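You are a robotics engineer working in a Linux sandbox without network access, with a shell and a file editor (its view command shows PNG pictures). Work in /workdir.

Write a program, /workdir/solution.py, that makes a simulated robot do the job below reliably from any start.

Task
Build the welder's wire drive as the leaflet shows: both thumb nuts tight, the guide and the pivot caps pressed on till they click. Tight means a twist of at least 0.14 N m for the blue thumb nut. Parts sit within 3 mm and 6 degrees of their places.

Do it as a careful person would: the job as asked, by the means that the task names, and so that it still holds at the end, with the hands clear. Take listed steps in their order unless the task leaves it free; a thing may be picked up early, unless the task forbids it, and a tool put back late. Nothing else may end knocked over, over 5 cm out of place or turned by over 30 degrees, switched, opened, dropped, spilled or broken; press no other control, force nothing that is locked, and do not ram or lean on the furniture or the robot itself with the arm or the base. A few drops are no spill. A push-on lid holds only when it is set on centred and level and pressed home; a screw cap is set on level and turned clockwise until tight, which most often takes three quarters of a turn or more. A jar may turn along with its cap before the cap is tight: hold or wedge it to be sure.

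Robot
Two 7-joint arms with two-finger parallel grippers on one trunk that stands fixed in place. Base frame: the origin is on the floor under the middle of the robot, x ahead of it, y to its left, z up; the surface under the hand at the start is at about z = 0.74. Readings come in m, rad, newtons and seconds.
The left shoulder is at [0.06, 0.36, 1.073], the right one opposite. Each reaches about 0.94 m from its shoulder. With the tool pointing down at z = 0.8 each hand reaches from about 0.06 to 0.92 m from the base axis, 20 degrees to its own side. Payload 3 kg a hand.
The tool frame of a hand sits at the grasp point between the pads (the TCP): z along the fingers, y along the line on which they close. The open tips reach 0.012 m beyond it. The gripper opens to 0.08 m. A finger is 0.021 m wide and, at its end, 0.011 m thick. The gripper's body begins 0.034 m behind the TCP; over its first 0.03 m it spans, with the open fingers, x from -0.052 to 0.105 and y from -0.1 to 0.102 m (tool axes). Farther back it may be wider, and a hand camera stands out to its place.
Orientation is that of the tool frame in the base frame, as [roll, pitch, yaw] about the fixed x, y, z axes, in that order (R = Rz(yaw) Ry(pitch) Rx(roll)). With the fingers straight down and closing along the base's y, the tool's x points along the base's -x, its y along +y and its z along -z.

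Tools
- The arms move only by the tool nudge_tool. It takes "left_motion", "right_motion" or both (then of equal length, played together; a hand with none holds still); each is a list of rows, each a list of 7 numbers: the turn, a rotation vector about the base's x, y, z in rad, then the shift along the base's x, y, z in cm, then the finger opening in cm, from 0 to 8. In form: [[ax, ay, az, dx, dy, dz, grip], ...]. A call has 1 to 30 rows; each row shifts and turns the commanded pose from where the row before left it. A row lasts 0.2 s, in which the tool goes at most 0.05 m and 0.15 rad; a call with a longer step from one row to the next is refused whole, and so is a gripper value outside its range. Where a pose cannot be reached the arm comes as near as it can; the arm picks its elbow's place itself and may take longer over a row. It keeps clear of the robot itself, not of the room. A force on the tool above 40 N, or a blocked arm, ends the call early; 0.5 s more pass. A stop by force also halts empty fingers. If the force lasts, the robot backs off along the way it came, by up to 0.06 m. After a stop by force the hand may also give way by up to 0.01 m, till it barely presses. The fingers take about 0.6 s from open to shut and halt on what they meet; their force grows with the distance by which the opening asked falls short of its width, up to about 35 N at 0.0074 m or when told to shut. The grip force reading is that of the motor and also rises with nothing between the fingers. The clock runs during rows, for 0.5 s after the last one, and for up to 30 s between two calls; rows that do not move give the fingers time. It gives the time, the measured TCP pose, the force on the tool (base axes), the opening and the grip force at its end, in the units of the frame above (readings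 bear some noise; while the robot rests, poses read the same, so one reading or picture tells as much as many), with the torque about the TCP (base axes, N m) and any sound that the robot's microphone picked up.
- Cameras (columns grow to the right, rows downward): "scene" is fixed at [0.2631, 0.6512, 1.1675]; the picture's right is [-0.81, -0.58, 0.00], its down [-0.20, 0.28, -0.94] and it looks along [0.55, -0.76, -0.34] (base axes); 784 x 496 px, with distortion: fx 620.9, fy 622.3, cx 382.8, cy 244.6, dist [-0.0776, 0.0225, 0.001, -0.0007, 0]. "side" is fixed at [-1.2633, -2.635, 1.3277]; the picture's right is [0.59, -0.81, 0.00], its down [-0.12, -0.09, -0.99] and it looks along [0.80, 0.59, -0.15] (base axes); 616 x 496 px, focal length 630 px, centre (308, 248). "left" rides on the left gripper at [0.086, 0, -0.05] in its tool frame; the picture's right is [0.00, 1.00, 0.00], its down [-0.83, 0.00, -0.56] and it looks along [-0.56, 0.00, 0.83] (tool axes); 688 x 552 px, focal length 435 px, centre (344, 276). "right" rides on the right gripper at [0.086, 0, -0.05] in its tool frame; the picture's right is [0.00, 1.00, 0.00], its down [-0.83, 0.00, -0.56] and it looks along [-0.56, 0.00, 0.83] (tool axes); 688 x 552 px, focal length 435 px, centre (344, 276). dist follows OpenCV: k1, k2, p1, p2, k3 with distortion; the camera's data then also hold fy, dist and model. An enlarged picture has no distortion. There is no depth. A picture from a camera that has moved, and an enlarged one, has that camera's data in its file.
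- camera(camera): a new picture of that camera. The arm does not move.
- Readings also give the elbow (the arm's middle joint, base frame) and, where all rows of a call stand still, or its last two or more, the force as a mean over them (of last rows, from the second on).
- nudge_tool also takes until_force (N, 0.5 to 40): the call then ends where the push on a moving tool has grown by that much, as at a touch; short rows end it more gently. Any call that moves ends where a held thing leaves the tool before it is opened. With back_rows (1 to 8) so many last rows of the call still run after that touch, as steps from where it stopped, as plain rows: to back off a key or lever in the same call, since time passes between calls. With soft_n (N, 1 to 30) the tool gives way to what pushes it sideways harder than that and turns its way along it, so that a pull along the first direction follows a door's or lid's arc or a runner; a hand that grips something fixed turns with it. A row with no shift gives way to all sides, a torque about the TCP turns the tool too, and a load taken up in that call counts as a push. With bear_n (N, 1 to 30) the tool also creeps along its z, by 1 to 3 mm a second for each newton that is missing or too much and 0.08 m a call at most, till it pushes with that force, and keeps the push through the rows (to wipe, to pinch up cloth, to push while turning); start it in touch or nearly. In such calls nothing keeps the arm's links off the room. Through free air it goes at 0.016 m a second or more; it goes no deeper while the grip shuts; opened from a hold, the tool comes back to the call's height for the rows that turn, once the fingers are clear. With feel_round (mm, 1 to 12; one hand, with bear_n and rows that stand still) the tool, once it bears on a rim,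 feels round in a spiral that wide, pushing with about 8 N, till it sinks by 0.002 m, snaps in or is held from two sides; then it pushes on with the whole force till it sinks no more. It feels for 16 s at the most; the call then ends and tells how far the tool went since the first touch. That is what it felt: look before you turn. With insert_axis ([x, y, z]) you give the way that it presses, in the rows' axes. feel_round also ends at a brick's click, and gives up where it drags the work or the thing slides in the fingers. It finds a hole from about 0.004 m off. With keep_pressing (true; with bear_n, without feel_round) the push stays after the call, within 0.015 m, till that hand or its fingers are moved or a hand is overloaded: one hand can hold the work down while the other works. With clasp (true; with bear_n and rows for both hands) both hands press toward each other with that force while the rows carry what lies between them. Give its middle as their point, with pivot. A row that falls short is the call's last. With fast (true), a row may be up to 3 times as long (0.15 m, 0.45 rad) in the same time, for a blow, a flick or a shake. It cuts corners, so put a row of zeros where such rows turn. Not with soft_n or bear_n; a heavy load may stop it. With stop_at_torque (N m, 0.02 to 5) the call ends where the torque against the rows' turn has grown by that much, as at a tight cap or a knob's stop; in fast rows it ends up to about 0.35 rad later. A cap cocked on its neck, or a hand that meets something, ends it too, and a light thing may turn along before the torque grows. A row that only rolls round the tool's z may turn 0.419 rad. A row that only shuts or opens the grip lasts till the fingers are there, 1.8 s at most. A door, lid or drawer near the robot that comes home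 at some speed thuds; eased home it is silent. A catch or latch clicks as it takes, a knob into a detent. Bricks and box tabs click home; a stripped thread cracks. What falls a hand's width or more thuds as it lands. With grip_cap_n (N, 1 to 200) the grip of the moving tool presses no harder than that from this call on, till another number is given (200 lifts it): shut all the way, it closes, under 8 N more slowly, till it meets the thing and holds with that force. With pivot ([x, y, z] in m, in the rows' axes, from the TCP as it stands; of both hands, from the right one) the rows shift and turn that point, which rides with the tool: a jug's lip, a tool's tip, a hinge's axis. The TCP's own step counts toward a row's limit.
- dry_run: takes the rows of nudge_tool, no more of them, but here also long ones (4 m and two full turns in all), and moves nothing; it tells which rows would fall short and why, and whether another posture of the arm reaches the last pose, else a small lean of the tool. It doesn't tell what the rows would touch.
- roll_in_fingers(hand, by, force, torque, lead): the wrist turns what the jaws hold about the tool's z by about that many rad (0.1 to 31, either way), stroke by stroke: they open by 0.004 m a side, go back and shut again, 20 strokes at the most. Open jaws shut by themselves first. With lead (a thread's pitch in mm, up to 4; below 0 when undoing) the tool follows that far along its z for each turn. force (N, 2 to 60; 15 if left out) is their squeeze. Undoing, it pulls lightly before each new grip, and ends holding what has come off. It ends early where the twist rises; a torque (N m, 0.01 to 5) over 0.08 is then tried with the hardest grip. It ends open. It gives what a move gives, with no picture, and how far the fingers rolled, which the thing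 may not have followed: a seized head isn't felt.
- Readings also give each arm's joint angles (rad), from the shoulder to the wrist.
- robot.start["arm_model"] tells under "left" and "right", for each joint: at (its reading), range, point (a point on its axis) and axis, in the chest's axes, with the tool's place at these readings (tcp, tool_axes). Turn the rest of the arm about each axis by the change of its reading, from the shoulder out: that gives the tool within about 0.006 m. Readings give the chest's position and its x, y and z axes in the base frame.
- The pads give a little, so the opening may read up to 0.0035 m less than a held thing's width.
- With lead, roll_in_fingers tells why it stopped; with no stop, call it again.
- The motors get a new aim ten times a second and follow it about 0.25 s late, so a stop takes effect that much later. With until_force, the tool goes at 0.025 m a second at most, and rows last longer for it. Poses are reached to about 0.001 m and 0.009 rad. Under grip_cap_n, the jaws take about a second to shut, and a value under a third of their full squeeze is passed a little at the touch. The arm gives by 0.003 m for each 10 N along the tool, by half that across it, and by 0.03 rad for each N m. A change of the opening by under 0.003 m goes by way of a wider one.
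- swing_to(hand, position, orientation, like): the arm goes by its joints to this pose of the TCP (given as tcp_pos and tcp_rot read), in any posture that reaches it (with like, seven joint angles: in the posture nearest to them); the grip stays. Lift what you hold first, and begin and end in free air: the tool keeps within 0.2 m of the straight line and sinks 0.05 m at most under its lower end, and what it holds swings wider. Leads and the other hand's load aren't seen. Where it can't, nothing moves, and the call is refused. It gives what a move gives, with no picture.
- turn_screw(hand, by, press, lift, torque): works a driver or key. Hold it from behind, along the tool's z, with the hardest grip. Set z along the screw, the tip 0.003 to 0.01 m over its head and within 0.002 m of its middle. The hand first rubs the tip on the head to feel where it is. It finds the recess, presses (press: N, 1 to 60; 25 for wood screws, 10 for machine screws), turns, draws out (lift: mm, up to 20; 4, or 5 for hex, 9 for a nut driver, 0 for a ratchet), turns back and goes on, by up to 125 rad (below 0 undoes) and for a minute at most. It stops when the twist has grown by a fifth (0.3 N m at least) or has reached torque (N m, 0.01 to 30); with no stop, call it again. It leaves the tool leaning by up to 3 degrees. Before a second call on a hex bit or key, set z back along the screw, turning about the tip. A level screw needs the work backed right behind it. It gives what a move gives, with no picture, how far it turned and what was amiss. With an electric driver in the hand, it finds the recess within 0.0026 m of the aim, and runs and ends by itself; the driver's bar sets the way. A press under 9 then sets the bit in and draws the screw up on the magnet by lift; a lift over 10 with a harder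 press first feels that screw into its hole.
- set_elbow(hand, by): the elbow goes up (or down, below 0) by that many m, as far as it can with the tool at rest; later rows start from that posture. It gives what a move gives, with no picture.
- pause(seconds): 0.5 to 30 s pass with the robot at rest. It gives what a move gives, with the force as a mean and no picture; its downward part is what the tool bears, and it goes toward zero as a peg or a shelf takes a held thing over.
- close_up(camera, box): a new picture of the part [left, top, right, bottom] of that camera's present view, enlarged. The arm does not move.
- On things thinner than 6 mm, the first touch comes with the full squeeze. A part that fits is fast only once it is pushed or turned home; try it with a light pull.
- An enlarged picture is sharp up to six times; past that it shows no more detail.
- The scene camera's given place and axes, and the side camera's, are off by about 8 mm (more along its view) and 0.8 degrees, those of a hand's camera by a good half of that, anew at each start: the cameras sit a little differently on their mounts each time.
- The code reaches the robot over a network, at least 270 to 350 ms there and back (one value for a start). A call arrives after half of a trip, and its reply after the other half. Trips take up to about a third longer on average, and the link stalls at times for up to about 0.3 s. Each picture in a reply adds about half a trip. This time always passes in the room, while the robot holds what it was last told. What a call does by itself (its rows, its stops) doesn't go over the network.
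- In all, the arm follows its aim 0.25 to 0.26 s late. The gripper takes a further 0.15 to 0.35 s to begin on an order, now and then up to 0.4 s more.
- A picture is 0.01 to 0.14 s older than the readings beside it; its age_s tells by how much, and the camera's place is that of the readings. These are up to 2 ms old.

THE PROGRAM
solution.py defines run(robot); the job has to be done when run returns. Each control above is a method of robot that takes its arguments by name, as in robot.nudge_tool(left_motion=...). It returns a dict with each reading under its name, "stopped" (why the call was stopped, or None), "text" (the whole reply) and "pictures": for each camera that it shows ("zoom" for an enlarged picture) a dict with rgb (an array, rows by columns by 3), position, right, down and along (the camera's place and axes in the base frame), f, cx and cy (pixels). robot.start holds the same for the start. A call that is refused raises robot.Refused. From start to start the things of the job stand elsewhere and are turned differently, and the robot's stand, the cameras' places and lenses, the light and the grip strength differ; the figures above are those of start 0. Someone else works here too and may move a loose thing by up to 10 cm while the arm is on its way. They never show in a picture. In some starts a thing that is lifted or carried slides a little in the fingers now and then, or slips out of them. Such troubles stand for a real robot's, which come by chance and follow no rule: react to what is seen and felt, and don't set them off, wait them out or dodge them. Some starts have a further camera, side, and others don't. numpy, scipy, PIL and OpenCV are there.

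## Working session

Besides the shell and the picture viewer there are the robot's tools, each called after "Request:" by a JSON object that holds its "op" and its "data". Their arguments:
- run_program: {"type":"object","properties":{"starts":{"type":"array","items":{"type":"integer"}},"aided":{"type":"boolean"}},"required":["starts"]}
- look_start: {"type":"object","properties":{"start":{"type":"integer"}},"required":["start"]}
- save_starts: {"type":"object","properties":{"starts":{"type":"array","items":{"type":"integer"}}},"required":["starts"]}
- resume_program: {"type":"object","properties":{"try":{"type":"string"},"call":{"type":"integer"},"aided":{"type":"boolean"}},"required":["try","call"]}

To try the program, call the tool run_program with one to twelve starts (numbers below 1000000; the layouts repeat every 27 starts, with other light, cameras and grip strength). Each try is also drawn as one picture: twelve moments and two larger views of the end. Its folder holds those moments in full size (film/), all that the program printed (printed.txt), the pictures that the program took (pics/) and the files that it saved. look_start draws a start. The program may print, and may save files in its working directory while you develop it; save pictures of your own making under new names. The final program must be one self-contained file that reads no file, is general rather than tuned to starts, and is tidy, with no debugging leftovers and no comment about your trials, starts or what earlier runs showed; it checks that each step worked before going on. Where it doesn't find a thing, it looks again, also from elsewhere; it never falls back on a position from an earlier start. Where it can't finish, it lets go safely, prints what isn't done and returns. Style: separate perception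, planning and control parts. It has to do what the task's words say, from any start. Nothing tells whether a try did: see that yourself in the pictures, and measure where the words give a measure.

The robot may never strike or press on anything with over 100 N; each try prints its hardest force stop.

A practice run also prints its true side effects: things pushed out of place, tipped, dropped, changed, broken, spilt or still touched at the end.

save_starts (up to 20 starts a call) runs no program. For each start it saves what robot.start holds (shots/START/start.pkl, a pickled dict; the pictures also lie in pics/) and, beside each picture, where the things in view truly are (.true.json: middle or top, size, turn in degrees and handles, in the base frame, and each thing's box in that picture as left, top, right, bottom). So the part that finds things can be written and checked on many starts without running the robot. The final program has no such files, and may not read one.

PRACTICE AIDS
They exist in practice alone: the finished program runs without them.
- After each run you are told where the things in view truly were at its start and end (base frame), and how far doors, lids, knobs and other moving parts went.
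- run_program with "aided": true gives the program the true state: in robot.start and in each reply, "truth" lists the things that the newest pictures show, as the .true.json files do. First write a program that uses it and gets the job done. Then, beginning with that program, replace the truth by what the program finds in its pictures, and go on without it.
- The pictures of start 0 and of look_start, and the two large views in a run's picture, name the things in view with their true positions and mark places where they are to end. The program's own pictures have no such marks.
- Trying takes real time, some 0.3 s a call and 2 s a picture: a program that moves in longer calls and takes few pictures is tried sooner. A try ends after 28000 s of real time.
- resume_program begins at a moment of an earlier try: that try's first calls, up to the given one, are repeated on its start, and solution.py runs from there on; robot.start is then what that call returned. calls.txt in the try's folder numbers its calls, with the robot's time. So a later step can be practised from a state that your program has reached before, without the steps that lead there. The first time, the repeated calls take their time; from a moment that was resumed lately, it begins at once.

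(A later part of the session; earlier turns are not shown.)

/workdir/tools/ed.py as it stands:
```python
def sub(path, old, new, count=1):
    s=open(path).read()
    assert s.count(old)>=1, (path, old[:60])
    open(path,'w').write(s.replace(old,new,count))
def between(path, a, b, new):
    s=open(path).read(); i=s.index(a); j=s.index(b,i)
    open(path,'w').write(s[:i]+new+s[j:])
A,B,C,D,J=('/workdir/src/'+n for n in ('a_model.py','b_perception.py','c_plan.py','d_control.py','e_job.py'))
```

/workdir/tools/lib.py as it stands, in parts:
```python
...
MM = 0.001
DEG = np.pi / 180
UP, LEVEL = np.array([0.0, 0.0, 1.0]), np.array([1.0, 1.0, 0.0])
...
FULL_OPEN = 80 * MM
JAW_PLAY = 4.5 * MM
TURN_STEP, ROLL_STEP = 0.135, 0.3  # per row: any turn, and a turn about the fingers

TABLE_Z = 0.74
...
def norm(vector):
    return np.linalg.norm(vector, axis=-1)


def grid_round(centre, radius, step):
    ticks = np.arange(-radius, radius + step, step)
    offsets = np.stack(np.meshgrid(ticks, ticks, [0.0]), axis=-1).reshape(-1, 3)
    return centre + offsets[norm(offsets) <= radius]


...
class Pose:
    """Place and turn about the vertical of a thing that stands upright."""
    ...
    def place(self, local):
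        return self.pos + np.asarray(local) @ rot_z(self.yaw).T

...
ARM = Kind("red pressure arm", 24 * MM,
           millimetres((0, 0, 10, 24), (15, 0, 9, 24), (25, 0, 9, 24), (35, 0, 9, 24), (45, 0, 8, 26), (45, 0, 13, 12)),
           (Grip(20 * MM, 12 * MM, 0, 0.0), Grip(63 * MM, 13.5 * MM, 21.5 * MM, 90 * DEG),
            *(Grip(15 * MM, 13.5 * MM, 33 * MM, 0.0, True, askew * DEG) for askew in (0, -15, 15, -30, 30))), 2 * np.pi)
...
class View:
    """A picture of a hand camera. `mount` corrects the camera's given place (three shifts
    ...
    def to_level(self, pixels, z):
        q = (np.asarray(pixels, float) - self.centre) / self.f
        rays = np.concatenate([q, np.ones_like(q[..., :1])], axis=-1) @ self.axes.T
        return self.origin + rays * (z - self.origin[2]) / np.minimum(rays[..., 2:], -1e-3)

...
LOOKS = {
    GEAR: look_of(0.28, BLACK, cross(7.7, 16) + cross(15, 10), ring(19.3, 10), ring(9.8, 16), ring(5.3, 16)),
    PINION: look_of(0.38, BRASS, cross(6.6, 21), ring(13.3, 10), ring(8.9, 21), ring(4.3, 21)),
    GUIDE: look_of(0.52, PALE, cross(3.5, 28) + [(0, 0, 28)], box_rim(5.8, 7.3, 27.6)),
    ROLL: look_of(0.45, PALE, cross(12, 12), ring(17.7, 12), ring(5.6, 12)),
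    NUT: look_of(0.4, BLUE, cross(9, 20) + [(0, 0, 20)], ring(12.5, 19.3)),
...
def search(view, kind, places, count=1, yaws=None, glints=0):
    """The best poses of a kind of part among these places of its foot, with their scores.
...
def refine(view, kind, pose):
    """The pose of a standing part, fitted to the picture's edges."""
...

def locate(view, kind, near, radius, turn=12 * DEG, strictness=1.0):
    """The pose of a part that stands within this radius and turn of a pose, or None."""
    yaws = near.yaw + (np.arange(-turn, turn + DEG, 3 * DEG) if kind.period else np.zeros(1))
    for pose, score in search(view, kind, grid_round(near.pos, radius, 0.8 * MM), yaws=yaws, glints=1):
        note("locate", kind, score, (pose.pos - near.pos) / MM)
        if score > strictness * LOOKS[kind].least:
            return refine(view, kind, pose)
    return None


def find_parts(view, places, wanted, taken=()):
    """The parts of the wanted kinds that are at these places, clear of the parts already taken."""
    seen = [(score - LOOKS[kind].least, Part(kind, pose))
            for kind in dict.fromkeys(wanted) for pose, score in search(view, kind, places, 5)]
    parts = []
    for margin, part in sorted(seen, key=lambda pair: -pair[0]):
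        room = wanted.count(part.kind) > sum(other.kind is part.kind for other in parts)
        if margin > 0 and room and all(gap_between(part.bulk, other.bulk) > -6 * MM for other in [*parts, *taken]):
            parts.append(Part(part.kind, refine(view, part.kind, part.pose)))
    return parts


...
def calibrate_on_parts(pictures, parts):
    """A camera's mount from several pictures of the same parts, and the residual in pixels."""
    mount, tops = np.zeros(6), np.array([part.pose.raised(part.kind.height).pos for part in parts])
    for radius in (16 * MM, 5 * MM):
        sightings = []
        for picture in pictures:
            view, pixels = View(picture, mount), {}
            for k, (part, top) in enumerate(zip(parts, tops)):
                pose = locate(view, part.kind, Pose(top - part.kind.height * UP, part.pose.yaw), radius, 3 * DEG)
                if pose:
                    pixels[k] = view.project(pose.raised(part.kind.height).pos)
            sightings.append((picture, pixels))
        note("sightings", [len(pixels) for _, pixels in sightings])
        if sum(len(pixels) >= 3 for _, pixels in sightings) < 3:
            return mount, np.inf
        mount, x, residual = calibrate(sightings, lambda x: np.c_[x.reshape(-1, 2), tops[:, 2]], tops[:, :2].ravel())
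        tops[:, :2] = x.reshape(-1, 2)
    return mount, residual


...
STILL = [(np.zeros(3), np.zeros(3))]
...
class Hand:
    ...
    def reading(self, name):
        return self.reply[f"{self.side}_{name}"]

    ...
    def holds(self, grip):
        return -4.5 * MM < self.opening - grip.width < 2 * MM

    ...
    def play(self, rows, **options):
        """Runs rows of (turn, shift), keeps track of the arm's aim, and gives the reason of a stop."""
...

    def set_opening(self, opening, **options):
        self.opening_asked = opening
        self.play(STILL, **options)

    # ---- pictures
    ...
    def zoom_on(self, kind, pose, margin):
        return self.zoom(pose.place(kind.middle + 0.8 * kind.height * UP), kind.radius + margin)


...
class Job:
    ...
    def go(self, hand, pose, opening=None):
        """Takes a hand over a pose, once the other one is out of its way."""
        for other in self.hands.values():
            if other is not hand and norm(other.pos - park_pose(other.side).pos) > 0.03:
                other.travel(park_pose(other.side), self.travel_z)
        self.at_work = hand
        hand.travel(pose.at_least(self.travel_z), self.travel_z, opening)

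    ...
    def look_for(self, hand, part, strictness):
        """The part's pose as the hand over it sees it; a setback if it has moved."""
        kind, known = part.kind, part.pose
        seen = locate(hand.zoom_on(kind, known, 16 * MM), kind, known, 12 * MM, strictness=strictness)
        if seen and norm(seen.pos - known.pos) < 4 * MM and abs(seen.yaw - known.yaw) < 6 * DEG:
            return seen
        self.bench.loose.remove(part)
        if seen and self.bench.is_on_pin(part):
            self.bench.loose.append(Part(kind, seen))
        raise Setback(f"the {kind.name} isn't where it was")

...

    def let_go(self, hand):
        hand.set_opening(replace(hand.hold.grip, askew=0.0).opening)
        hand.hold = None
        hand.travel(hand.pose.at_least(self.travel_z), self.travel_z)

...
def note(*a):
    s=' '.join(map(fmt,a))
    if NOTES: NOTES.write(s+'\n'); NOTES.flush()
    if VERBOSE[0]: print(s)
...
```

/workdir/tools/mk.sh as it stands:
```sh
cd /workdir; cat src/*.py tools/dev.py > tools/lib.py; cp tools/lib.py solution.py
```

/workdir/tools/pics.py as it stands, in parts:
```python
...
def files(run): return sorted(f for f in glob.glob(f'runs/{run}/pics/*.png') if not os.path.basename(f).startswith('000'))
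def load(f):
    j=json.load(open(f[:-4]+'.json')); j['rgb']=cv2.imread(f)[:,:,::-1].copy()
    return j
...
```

```bash
cd /workdir && sed -n 578,602p runs/034_start329/notes.txt | cut -c1-250; grep -n -B6 -A3 "passed its limit" runs/034_start329/notes.txt | cut -c1-260; echo; sed -n 560,580p runs/034_start338/notes.txt | cut -c1-230
```

```text
play l t666.9 p[480.  409.7 983.1] y-0 F[-0.2, 0.6, 0.5] M[-0.01, 0.02, -0.01] o29.2 g0.0 stops so far: 1, the hardest at 40 N {} [ 0.05 -0.27  0.14]
play r t671.0 p[847.2 -73.6 879.5] y61 F[0.3, 0.9, -0.2] M[-0.03, 0.0, 0.0] o29.3 g0.1 stops so far: 1, the hardest at 40 N {} [ 1.67  0.71 -2.73]
pic 88 right
locate arm 0.41 [0. 0. 0.]
play r t675.4 p[846.6 -74.3 813.1] y64 F[-1.2, 0.0, 1.0] M[0.04, -0.02, 0.0] o29.3 g0.2 stops so far: 1, the hardest at 40 N {'until_force': 5} [1.1  0.54 0.05]
pic 89 right
locate arm 0.45 [0.8 2.4 0. ]
play r t677.9 p[846.4 -75.  786.7] y64 F[-0.1, -1.0, 0.7] M[-0.01, 0.0, 0.01] o29.3 g0.1 stops so far: 1, the hardest at 40 N {'until_force': 5} [ 0.89 -0.15 -0.36]
play r t679.4 p[846.6 -75.  787.2] y64 F[1.6, -0.6, 1.6] M[0.02, -0.05, -0.03] o15.5 g32.1 stops so far: 1, the hardest at 40 N {} [ 0.83 -0.11  0.25]
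play r t680.8 p[846.2 -75.1 786.3] y64 F[-0.1, 0.8, -0.2] M[-0.02, -0.01, 0.03] o29.7 g0.1 stops so far: 1, the hardest at 40 N {} [ 0.18 -0.17 -0.72]
SETBACK the red pressure arm wasn't gripped well
play r t684.4 p[783.3 -95.6 933.2] y20 F[0.1, 0.2, 0.3] M[0.03, 0.01, 0.01] o29.7 g0.1 stops so far: 1, the hardest at 40 N {} [-1.02  1.93  0.12]
pic 90 right
play r t688.3 p[803.6 -99.6 882.3] y91 F[-0.1, 0.7, 0.4] M[-0.02, 0.0, 0.02] o29.7 g0.1 stops so far: 1, the hardest at 40 N {} [0.95 0.2  0.06]
pic 91 right
play r t692.0 p[ 694.9 -116.6  880.4] y21 F[-0.1, -0.4, -0.9] M[0.03, -0.03, -0.02] o29.7 g0.0 stops so far: 1, the hardest at 40 N {} [ 0.91  0.1  -1.78]
pic 92 right
play r t695.7 p[785.2 -56.6 881.4] y-49 F[0.2, -0.4, -0.1] M[-0.02, -0.02, -0.03] o29.7 g0.0 stops so far: 1, the hardest at 40 N {} [-0.89 -0.02 -0.82]
pic 93 right
identify arm 0.79 0.79 [868.62 -32.63 760.23] 242.74
identify arm 0.79 0.79 [868.62 -32.63 760.23] 242.74
identify armF3 0.25 0.16 [848.57 -55.88 760.23] 156.84
identify armF3 0.27 0.19 [867.77 -52.68 760.23] 334.38
identify armF4 0.29 0.19 [870.3  -51.75 760.23] 346.02
identify armF5 0.26 0.08 [859.77 -49.48 760.23] 156.84
156-pic 18 left
157-slide 0.00 0.00 0.61
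158-play l t94.7 p[671.5 273.8 824.6] y-90 F[-0.1, -0.7, -0.6] M[0.04, 0.01, -0.01] o46.7 g32.2 stopped in row 13 (left hand): the force on the tool changed by as much as was asked; the commanded pose now lies on the row's line, as far along as the tool got {'
159-harder 25.50
160-play l t99.2 p[671.5 273.7 799.1] y-90 F[-0.5, 0.6, 3.0] M[0.03, 0.08, 0.0] o46.7 g32.2  {'until_force': 9} [ 0.5  -0.14  3.  ]
161-height -0.00 off [ 0.5  -0.14]
162:play l t100.3 p[671.  274.1 798.2] y-90 F[0.8, -0.3, 0.5] M[-0.02, 0.03, -0.02] o59.3 g1.9 stops so far: 1, the hardest at 40 N stopped in row 1 (left hand): the force on the tool passed its limit at 40 N (the readings are from after the stop); the command
163-play l t102.6 p[670.  273.4 881.2] y-90 F[-0.1, 0.9, 0.9] M[0.02, -0.01, -0.04] o56.8 g0.0 stops so far: 1, the hardest at 40 N {} [-1.  -0.7 -1. ]
164-pic 19 left
165-plate score 3 [0, 1, 3]

set down [-0.16 -0.48  0.89]
play l t630.2 p[641.9 -84.6 790.3] y-120 F[0.5, 0.1, -0.5] M[-0.02, 0.03, 0.04] o71.8 g0.0  {} [0.  0.1 0. ]
play l t632.5 p[642.  -83.8 881.7] y-120 F[0.7, 0.5, 0.5] M[-0.01, 0.01, -0.04] o71.8 g0.0  {} [ 0.1   0.8  -0.14]
PLAN arm left cost 0.6 w20 askew 0 seat True lean 0 yaw -30->99 at [661. -94. 784.] to [721. 376. 802.]  
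play l t636.4 p[661.3 -94.8 881.3] y-30 F[0.6, -0.3, 0.4] M[-0.03, 0.01, 0.01] o29.5 g0.1  {} [ 0.05 -0.61 -0.54]
pic 87 left
locate arm 0.45 [1.6 0.  0. ]
play l t641.0 p[663.1 -95.5 810. ] y-27 F[0.4, 0.2, -0.5] M[-0.04, -0.01, -0.01] o29.5 g0.1  {'until_force': 5} [-0.13 -0.99  0.14]
pic 88 left
locate arm 0.38 [-0.8  0.8  0. ]
play l t643.5 p[663.2 -94.1 783.9] y-27 F[1.2, 0.1, -0.4] M[0.0, 0.02, 0.0] o29.5 g0.1  {'until_force': 5} [-0.07  0.4   0.02]
play l t645.1 p[663.3 -94.3 784.6] y-27 F[0.7, -0.5, 2.8] M[-0.02, -0.01, 0.01] o15.3 g34.5  {} [0.05 0.08 0.72]
play l t646.6 p[663.  -94.3 783.4] y-27 F[-0.6, -0.3, -0.5] M[0.01, -0.03, 0.0] o29.2 g0.1  {} [-0.26  0.05 -0.7 ]
SETBACK the red pressure arm wasn't gripped well
play l t649.5 p[610.7 -55.3 931.6] y-37 F[0.0, 1.0, 0.5] M[0.03, 0.01, -0.01] o29.2 g0.1  {} [ 0.27 -0.61 -1.17]
pic 89 left
play l t654.0 p[481.  409.7 983.4] y-0 F[-0.4, 0.4, 0.6] M[-0.01, 0.02, 0.01] o29.2 g0.0  {} [ 1.02 -0.27  0.36]
play r t657.9 p[ 645.8 -112.6  881.3] y95 F[-0.4, 0.3, -1.3] M[0.04, 0.0, -0.01] o29.4 g0.2  {} [-1.36 -1.25 -0.55]
pic 90 right
play r t661.6 p[671.8 -72.6 881.6] y25 F[0.8, 0.6, 1.2] M[0.03, 0.02, -0.01] o29.4 g0.1  {} [-0.74 -0.66 -0.22]
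pic 91 right
```

```bash
cd /workdir && python3 - <<'E'
import glob,re,numpy as np
S={}
for f in sorted(glob.glob('runs/0[123][0-9]_start*/notes.txt')):
    if int(f[5:8]) not in (20,21,25,27,28,32,34): continue
    L=open(f).read().split('\n'); n=None
    for i,l in enumerate(L):
        if l.startswith('PLAN'): n=0
        if l.startswith('locate') and n is not None:
            w=l.split(); n+=1
            pic=[m for m in L[max(0,i-3):i] if m.startswith('pic')][-1]
            nxt=[m for m in L[i+1:i+9] if m.startswith(('SETBACK','hold'))][:1]
            S.setdefault((w[1],n),[]).append(float(w[2]))
            if w[1]=='arm' and float(w[2])<0.6 and n==1: print(f[5:17],pic,l,nxt and nxt[0][:60])
for k in sorted(S):
    if len(S[k])>5: print(k,len(S[k]),np.percentile(S[k],[0,1,5,50,100]).round(2))
E
grep -h "^hold" -B2 runs/0{25,27,28,34}*/notes.txt | grep "^play" | grep -o " o[0-9.]*" | tr -d ' o' | sort -n | uniq -c | awk '{printf "%s:%s ", $2,$1}'
```

```text
020_start139 pic 103 left locate arm 0.56 [ 0.  -0.8  0. ] SETBACK the red pressure arm isn't where it was
021_start255 pic 84 left locate arm 0.51 [-0.8 -0.8  0. ] hold [ -1.37  21.5  -27.41] 270.18
028_start320 pic 89 left locate arm 0.24 [ 0.  -0.8  0. ] SETBACK the red pressure arm isn't where it was
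034_start329 pic 88 right locate arm 0.41 [0. 0. 0.] SETBACK the red pressure arm wasn't gripped well
034_start338 pic 83 left locate arm 0.53 [ 0.  -1.6  0. ] hold [ -1.52  21.5  -29.57] 269.96
034_start338 pic 87 left locate arm 0.45 [1.6 0.  0. ] SETBACK the red pressure arm wasn't gripped well
('arm', 1) 300 [0.24 0.51 0.75 0.79 0.84]
('arm', 2) 292 [0.38 0.45 0.7  0.76 0.81]
('cap', 1) 239 [0.78 0.78 0.79 0.81 0.84]
('cap', 2) 238 [0.61 0.71 0.73 0.78 0.83]
('gear', 1) 169 [0.36 0.42 0.54 0.66 0.76]
('gear', 2) 164 [0.27 0.42 0.54 0.62 0.71]
('guide', 1) 118 [0.8  0.8  0.82 0.86 0.88]
('guide', 2) 114 [0.47 0.47 0.58 0.72 0.82]
('nut', 1) 229 [0.62 0.66 0.67 0.71 0.74]
('nut', 2) 225 [0.59 0.62 0.63 0.68 0.72]
('pinion', 1) 82 [0.57 0.59 0.65 0.69 0.74]
('pinion', 2) 81 [0.53 0.55 0.59 0.64 0.68]
('roll', 1) 231 [0.74 0.77 0.83 0.88 0.92]
('roll', 2) 227 [0.68 0.72 0.75 0.82 0.88]
13.6:2 13.7:9 13.8:9 13.9:12 14.0:11 14.1:11 14.2:5 14.3:2 14.4:10 14.5:1 14.6:1 14.7:1 15.2:1 15.3:1 15.4:3 15.7:1 16.5:7 16.6:5 16.7:36 16.8:42 16.9:38 17.0:42 17.1:22 17.2:14 17.3:5 17.5:1 17.6:1 18.7:2 18.8:1 18.9:7 19.0:12 19.1:29 19.2:29 19.3:28 19.4:20 19.5:14 19.6:7 19.7:1 23.5:1 23.6:1 23.7:2 23.8:3 23.9:6 24.0:6 24.1:18 24.2:14 24.3:26 24.4:26 24.5:19 24.6:14 24.7:6 24.8:9 24.9:1 33.9:1 34.0:1 34.1:8 34.2:4 34.3:13 34.4:9 34.5:10 34.6:19 34.7:9 34.8:11 34.9:7 35.0:15 35.1:16 35.2:13 35.3:8 35.4:7 46.1:1 46.2:2 46.3:6 46.4:9 46.5:12 46.6:14 46.7:15 46.8:18 46.9:13 47.0:8 47.1:8 47.2:1 61.6:2 61.7:1 61.8:5 61.9:8 62.0:6 62.1:9 62.2:5 62.3:4 62.4:1 
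```

```bash
cd /workdir && python3 - <<'E'
import glob,re,numpy as np
D={}
for f in sorted(glob.glob('runs/0[123][0-9]_start*/notes.txt')):
    if int(f[5:8]) not in (20,21,22,23,25,27,28,32,34): continue
    L=open(f).read().split('\n')
    for i,l in enumerate(L):
        if l.startswith('PLAN'): plan=l
        if l.startswith('hold') or 'gripped well' in l:
            ps=[m for m in L[i-3:i] if m.startswith('play')]
            o=float(re.search(r' o([\d.]+) g',ps[-1] if l.startswith('hold') else ps[-2]).group(1))
            w=re.search(r' w(\d+)',plan).group(1); fall=re.search(r'\] (\w+F\d+)',plan)
            D.setdefault((plan.split()[1],w,fall.group(1) if fall else '',l[:4]),[]).append(o)
for k in sorted(D): print(k,len(D[k]),np.percentile(D[k],[0,50,100]).round(1))
E
grep -n "PLAN arm\|SETBACK\|locate arm" runs/021_start255/notes.txt | tail -16 | cut -c1-150
```

```text
('arm', '15', '', 'hold') 10 [15.  15.4 15.7]
('arm', '20', '', 'SETB') 2 [15.3 15.4 15.5]
('arm', '20', '', 'hold') 213 [18.6 19.2 19.8]
('arm', '63', '', 'hold') 67 [61.6 62.  62.4]
('cap', '18', '', 'hold') 238 [16.5 16.9 17.6]
('gear', '48', '', 'hold') 187 [46.1 46.7 47.2]
('gear', '48', 'gearF10', 'hold') 1 [46.5 46.5 46.5]
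('guide', '12', '', 'hold') 3 [10.6 10.7 10.9]
('guide', '15', '', 'hold') 118 [13.6 14.  14.7]
('nut', '26', '', 'hold') 229 [23.5 24.3 25. ]
('pinion', '18', '', 'hold') 84 [16.4 17.  17.5]
('roll', '36', '', 'hold') 238 [33.8 34.7 35.6]
120:locate arm 0.76 [-0.2 -0.2  0. ]
122:locate arm 0.49 [-2.6 -1.   0. ]
494:PLAN arm right cost 1.2 w20 askew 0 seat False lean 0 yaw 76->150 at [797. -81. 784.] to [608. -95. 760.]  
498:locate arm 0.81 [0. 0. 0.]
501:locate arm 0.77 [0. 0. 0.]
514:PLAN arm left cost 1.8 w20 askew 0 seat True lean 0 yaw -30->-28 at [607. -95. 784.] to [613. 324. 802.]  
518:locate arm 0.75 [-1.6 -0.8  0. ]
521:locate arm 0.73 [0. 0. 0.]
546:PLAN arm left cost 5.9 w63 askew 0 seat False lean -16 yaw -194->-120 at [817.   4. 788.] to [ 649. -119.  760.]  
549:locate arm 0.51 [-0.8 -0.8  0. ]
552:locate arm 0.38 [1.6 0.  0. ]
565:PLAN arm left cost 0.8 w20 askew 0 seat True lean 0 yaw -30->-30 at [ 650. -120.  784.] to [744. 252. 802.]  
568:SETBACK the red pressure arm isn't where it was
585:PLAN arm left cost 1.1 w20 askew 0 seat True lean 0 yaw -208->-30 at [614. -98. 784.] to [744. 252. 802.]  
589:locate arm 0.80 [-1.6 -1.6  0. ]
592:locate arm 0.74 [0. 0. 0.]
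```

```bash
cd /workdir && cat tools/pics.py | head -30; python3 - <<'E'
import sys; sys.path.insert(0,'tools')
from ed import *
between(B,'def locate(','def find_parts(','''def locate(view, kind, guesses, radius, turn=12 * DEG, strictness=1.0):
    """The pose of a part that stands within this radius and turn of one of the guessed poses, or None."""
    turns = np.arange(-turn, turn + DEG, 3 * DEG) if kind.period else np.zeros(1)
    found = [search(view, kind, grid_round(near.pos, radius, 0.8 * MM), yaws=near.yaw + turns, glints=1)
             for near in guesses]
    pose, score = max(chain(*found), key=lambda pair: pair[1], default=(None, 0.0))
    note("locate", kind, score, pose and (pose.pos - guesses[0].pos) / MM, *(s for _, s in chain(*found)))
    return refine(view, kind, pose) if score > strictness * LOOKS[kind].least else None


def lookalikes(kind, pose):
    """The poses that are hard to tell from this one at a distance: an arm may have its ends swapped."""
    return [pose, Pose(pose.place(2 * kind.middle), pose.yaw + np.pi)] if kind is ARM else [pose]


''')
sub(B,'''locate(view, part.kind, Pose(top - part.kind.height * UP, part.pose.yaw), radius, 3 * DEG)''','''locate(view, part.kind, [Pose(top - part.kind.height * UP, part.pose.yaw)], radius, 3 * DEG)''')
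sub(J,'''        seen = locate(hand.zoom_on(kind, known, 16 * MM), kind, known, 12 * MM, strictness=strictness)
''','''        seen = locate(hand.zoom_on(kind, known, 16 * MM), kind, lookalikes(kind, known), 12 * MM, strictness=strictness)
''')
sub(D,'return -4.5 * MM < self.opening','return -4 * MM < self.opening')
sub(D,'''    def set_opening(self, opening, **options):
        self.opening_asked = opening
        self.play(STILL, **options)
''','''    def set_opening(self, opening):
        self.opening_asked = opening
        self.play(STILL)

    def ease_off(self):
        """Takes the push off what the hand bears on, so that it won't sink when it lets go."""
        push = self.reading("contact_force")[2]
        if push > 2:
            self.play([(np.zeros(3), ARM_GIVE * push * UP)])
''')
sub(A,'''JAW_PLAY = 4.5 * MM
''','''JAW_PLAY = 4.5 * MM
ARM_GIVE = 0.3 * MM  # for each newton along the fingers
''')
sub(J,'''    def let_go(self, hand):
''','''    def let_go(self, hand):
        hand.ease_off()
''')
E
grep -n "set_opening(.*,.*=" src/*.py; grep -n "locate(" src/*.py tools/*.py | grep -v "^tools/lib"; sh tools/mk.sh; python3 tools/final.py
```

```text
import sys,glob,os,json,cv2,numpy as np
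sys.path.insert(0,'tools'); from sheet import sheet
def files(run): return sorted(f for f in glob.glob(f'runs/{run}/pics/*.png') if not os.path.basename(f).startswith('000'))
def load(f):
    j=json.load(open(f[:-4]+'.json')); j['rgb']=cv2.imread(f)[:,:,::-1].copy()
    return j
if __name__=='__main__':
    cols,w=int(sys.argv[1]),int(sys.argv[2]); out=[]
    for a in sys.argv[3:]:
        run,idx=a.split(':'); F=files(run)
        out+=[F[int(i)-1] for i in idx.split(',')]
    sheet(out,'v/a.png',cols,w)
src/e_job.py:225:        hand.set_opening(replace(hand.hold.grip, askew=0.0).opening)
src/b_perception.py:303:def locate(view, kind, guesses, radius, turn=12 * DEG, strictness=1.0):
src/b_perception.py:354:                pose = locate(view, part.kind, [Pose(top - part.kind.height * UP, part.pose.yaw)], radius, 3 * DEG)
src/e_job.py:169:        seen = locate(hand.zoom_on(kind, known, 16 * MM), kind, lookalikes(kind, known), 12 * MM, strictness=strictness)
unused anywhere: ['run']
1953 lines; over 120 columns: []
```

```bash
cd /workdir && NO_NOTES=1 python3 - <<'E'
import sys,re,glob; sys.path.insert(0,'tools')
from lib import *
import lib, pics
got=[]
lib.note=lambda *a: got.append(a)
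n=0; margins=[]
for f in sorted(glob.glob('runs/0[23][0-9]_start*/notes.txt')):
    if int(f[5:8]) not in (21,25,27,28,34): continue
    run=f.split('/')[1]; L=open(f).read().split('\n'); F=pics.files(run); mounts={}
    cal=[np.array(list(map(float,re.findall(r'-?\d+\.?\d*(?:e-?\d+)?',l)[:6]))) for l in L if l.startswith('calibrated')]
    mounts=dict(left=cal[0]*np.r_[[MM]*3,[DEG]*3],right=cal[-1]*np.r_[[MM]*3,[DEG]*3]); plan=None
    for i,l in enumerate(L):
        if l.startswith('PLAN'): plan=l
        if l.startswith('locate arm') and plan and L[i-1].startswith('pic'):
            w=L[i-1].split(); pic=pics.load(F[int(w[1])-1])
            view=View({k:np.array(v) if isinstance(v,list) else v for k,v in pic.items()},mounts[w[2]])
            z=0.76
            c=view.to_level(np.array(view.rgb.shape[1::-1])/2,z+0.019); c[2]=z
            if float(re.search(r'at \[ *\S+ +\S+ +([\d.]+)',plan).group(1))>795 or float(re.search(r'at \[ *\S+ +\S+ +([\d.]+)',plan).group(1))<778: continue
            old=float(l.split()[2])
            if old>0.6 and n%6: n+=1; continue
            n+=1
            best=search(view,ARM,grid_round(c,0.035,1*MM),glints=1)
            if not best: print(run,w[1],old,'none'); continue
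            pose=best[0][0]; got.clear()
            flipped=lookalikes(ARM,pose)[1]
            seen=locate(view,ARM,lookalikes(ARM,flipped),12*MM,strictness=0.5)
            sc=got[-1][4:]
            margins.append(sc[-1]-(sc[0] if len(sc)>1 else 0))
            if old<0.6: print(run,w[1],'old',old,'flipped/true',np.round(sc,2),'off',round(norm(seen.pos-pose.pos)/MM,1))
print(len(margins),np.percentile(margins,[0,5,50,100]).round(2))
E
```

```text
021_start255 84 old 0.51 flipped/true [0.51 0.77] off 0.1
021_start255 85 old 0.38 flipped/true [0.43 0.72] off 0.6
028_start320 89 old 0.24 flipped/true [0.52 0.78] off 0.2
034_start329 88 old 0.41 flipped/true [0.42 0.76] off 0.5
034_start329 89 old 0.45 flipped/true [0.43 0.62] off 0.7
034_start338 83 old 0.53 flipped/true [0.54 0.8 ] off 0.3
034_start338 84 old 0.42 flipped/true [0.47 0.73] off 0.4
034_start338 87 old 0.45 flipped/true [0.44 0.74] off 0.4
034_start338 88 old 0.38 flipped/true [0.4  0.71] off 0.7
87 [0.16 0.17 0.24 0.41]
```

```bash
cd /workdir && sh tools/mk.sh && python3 -c "import ast;ast.parse(open('solution.py').read());print('ok')" && wc -l solution.py && ls
```

```text
ok
2019 solution.py
final
old
pics
runs
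shots
solution.py
src
start0
tools
v
```

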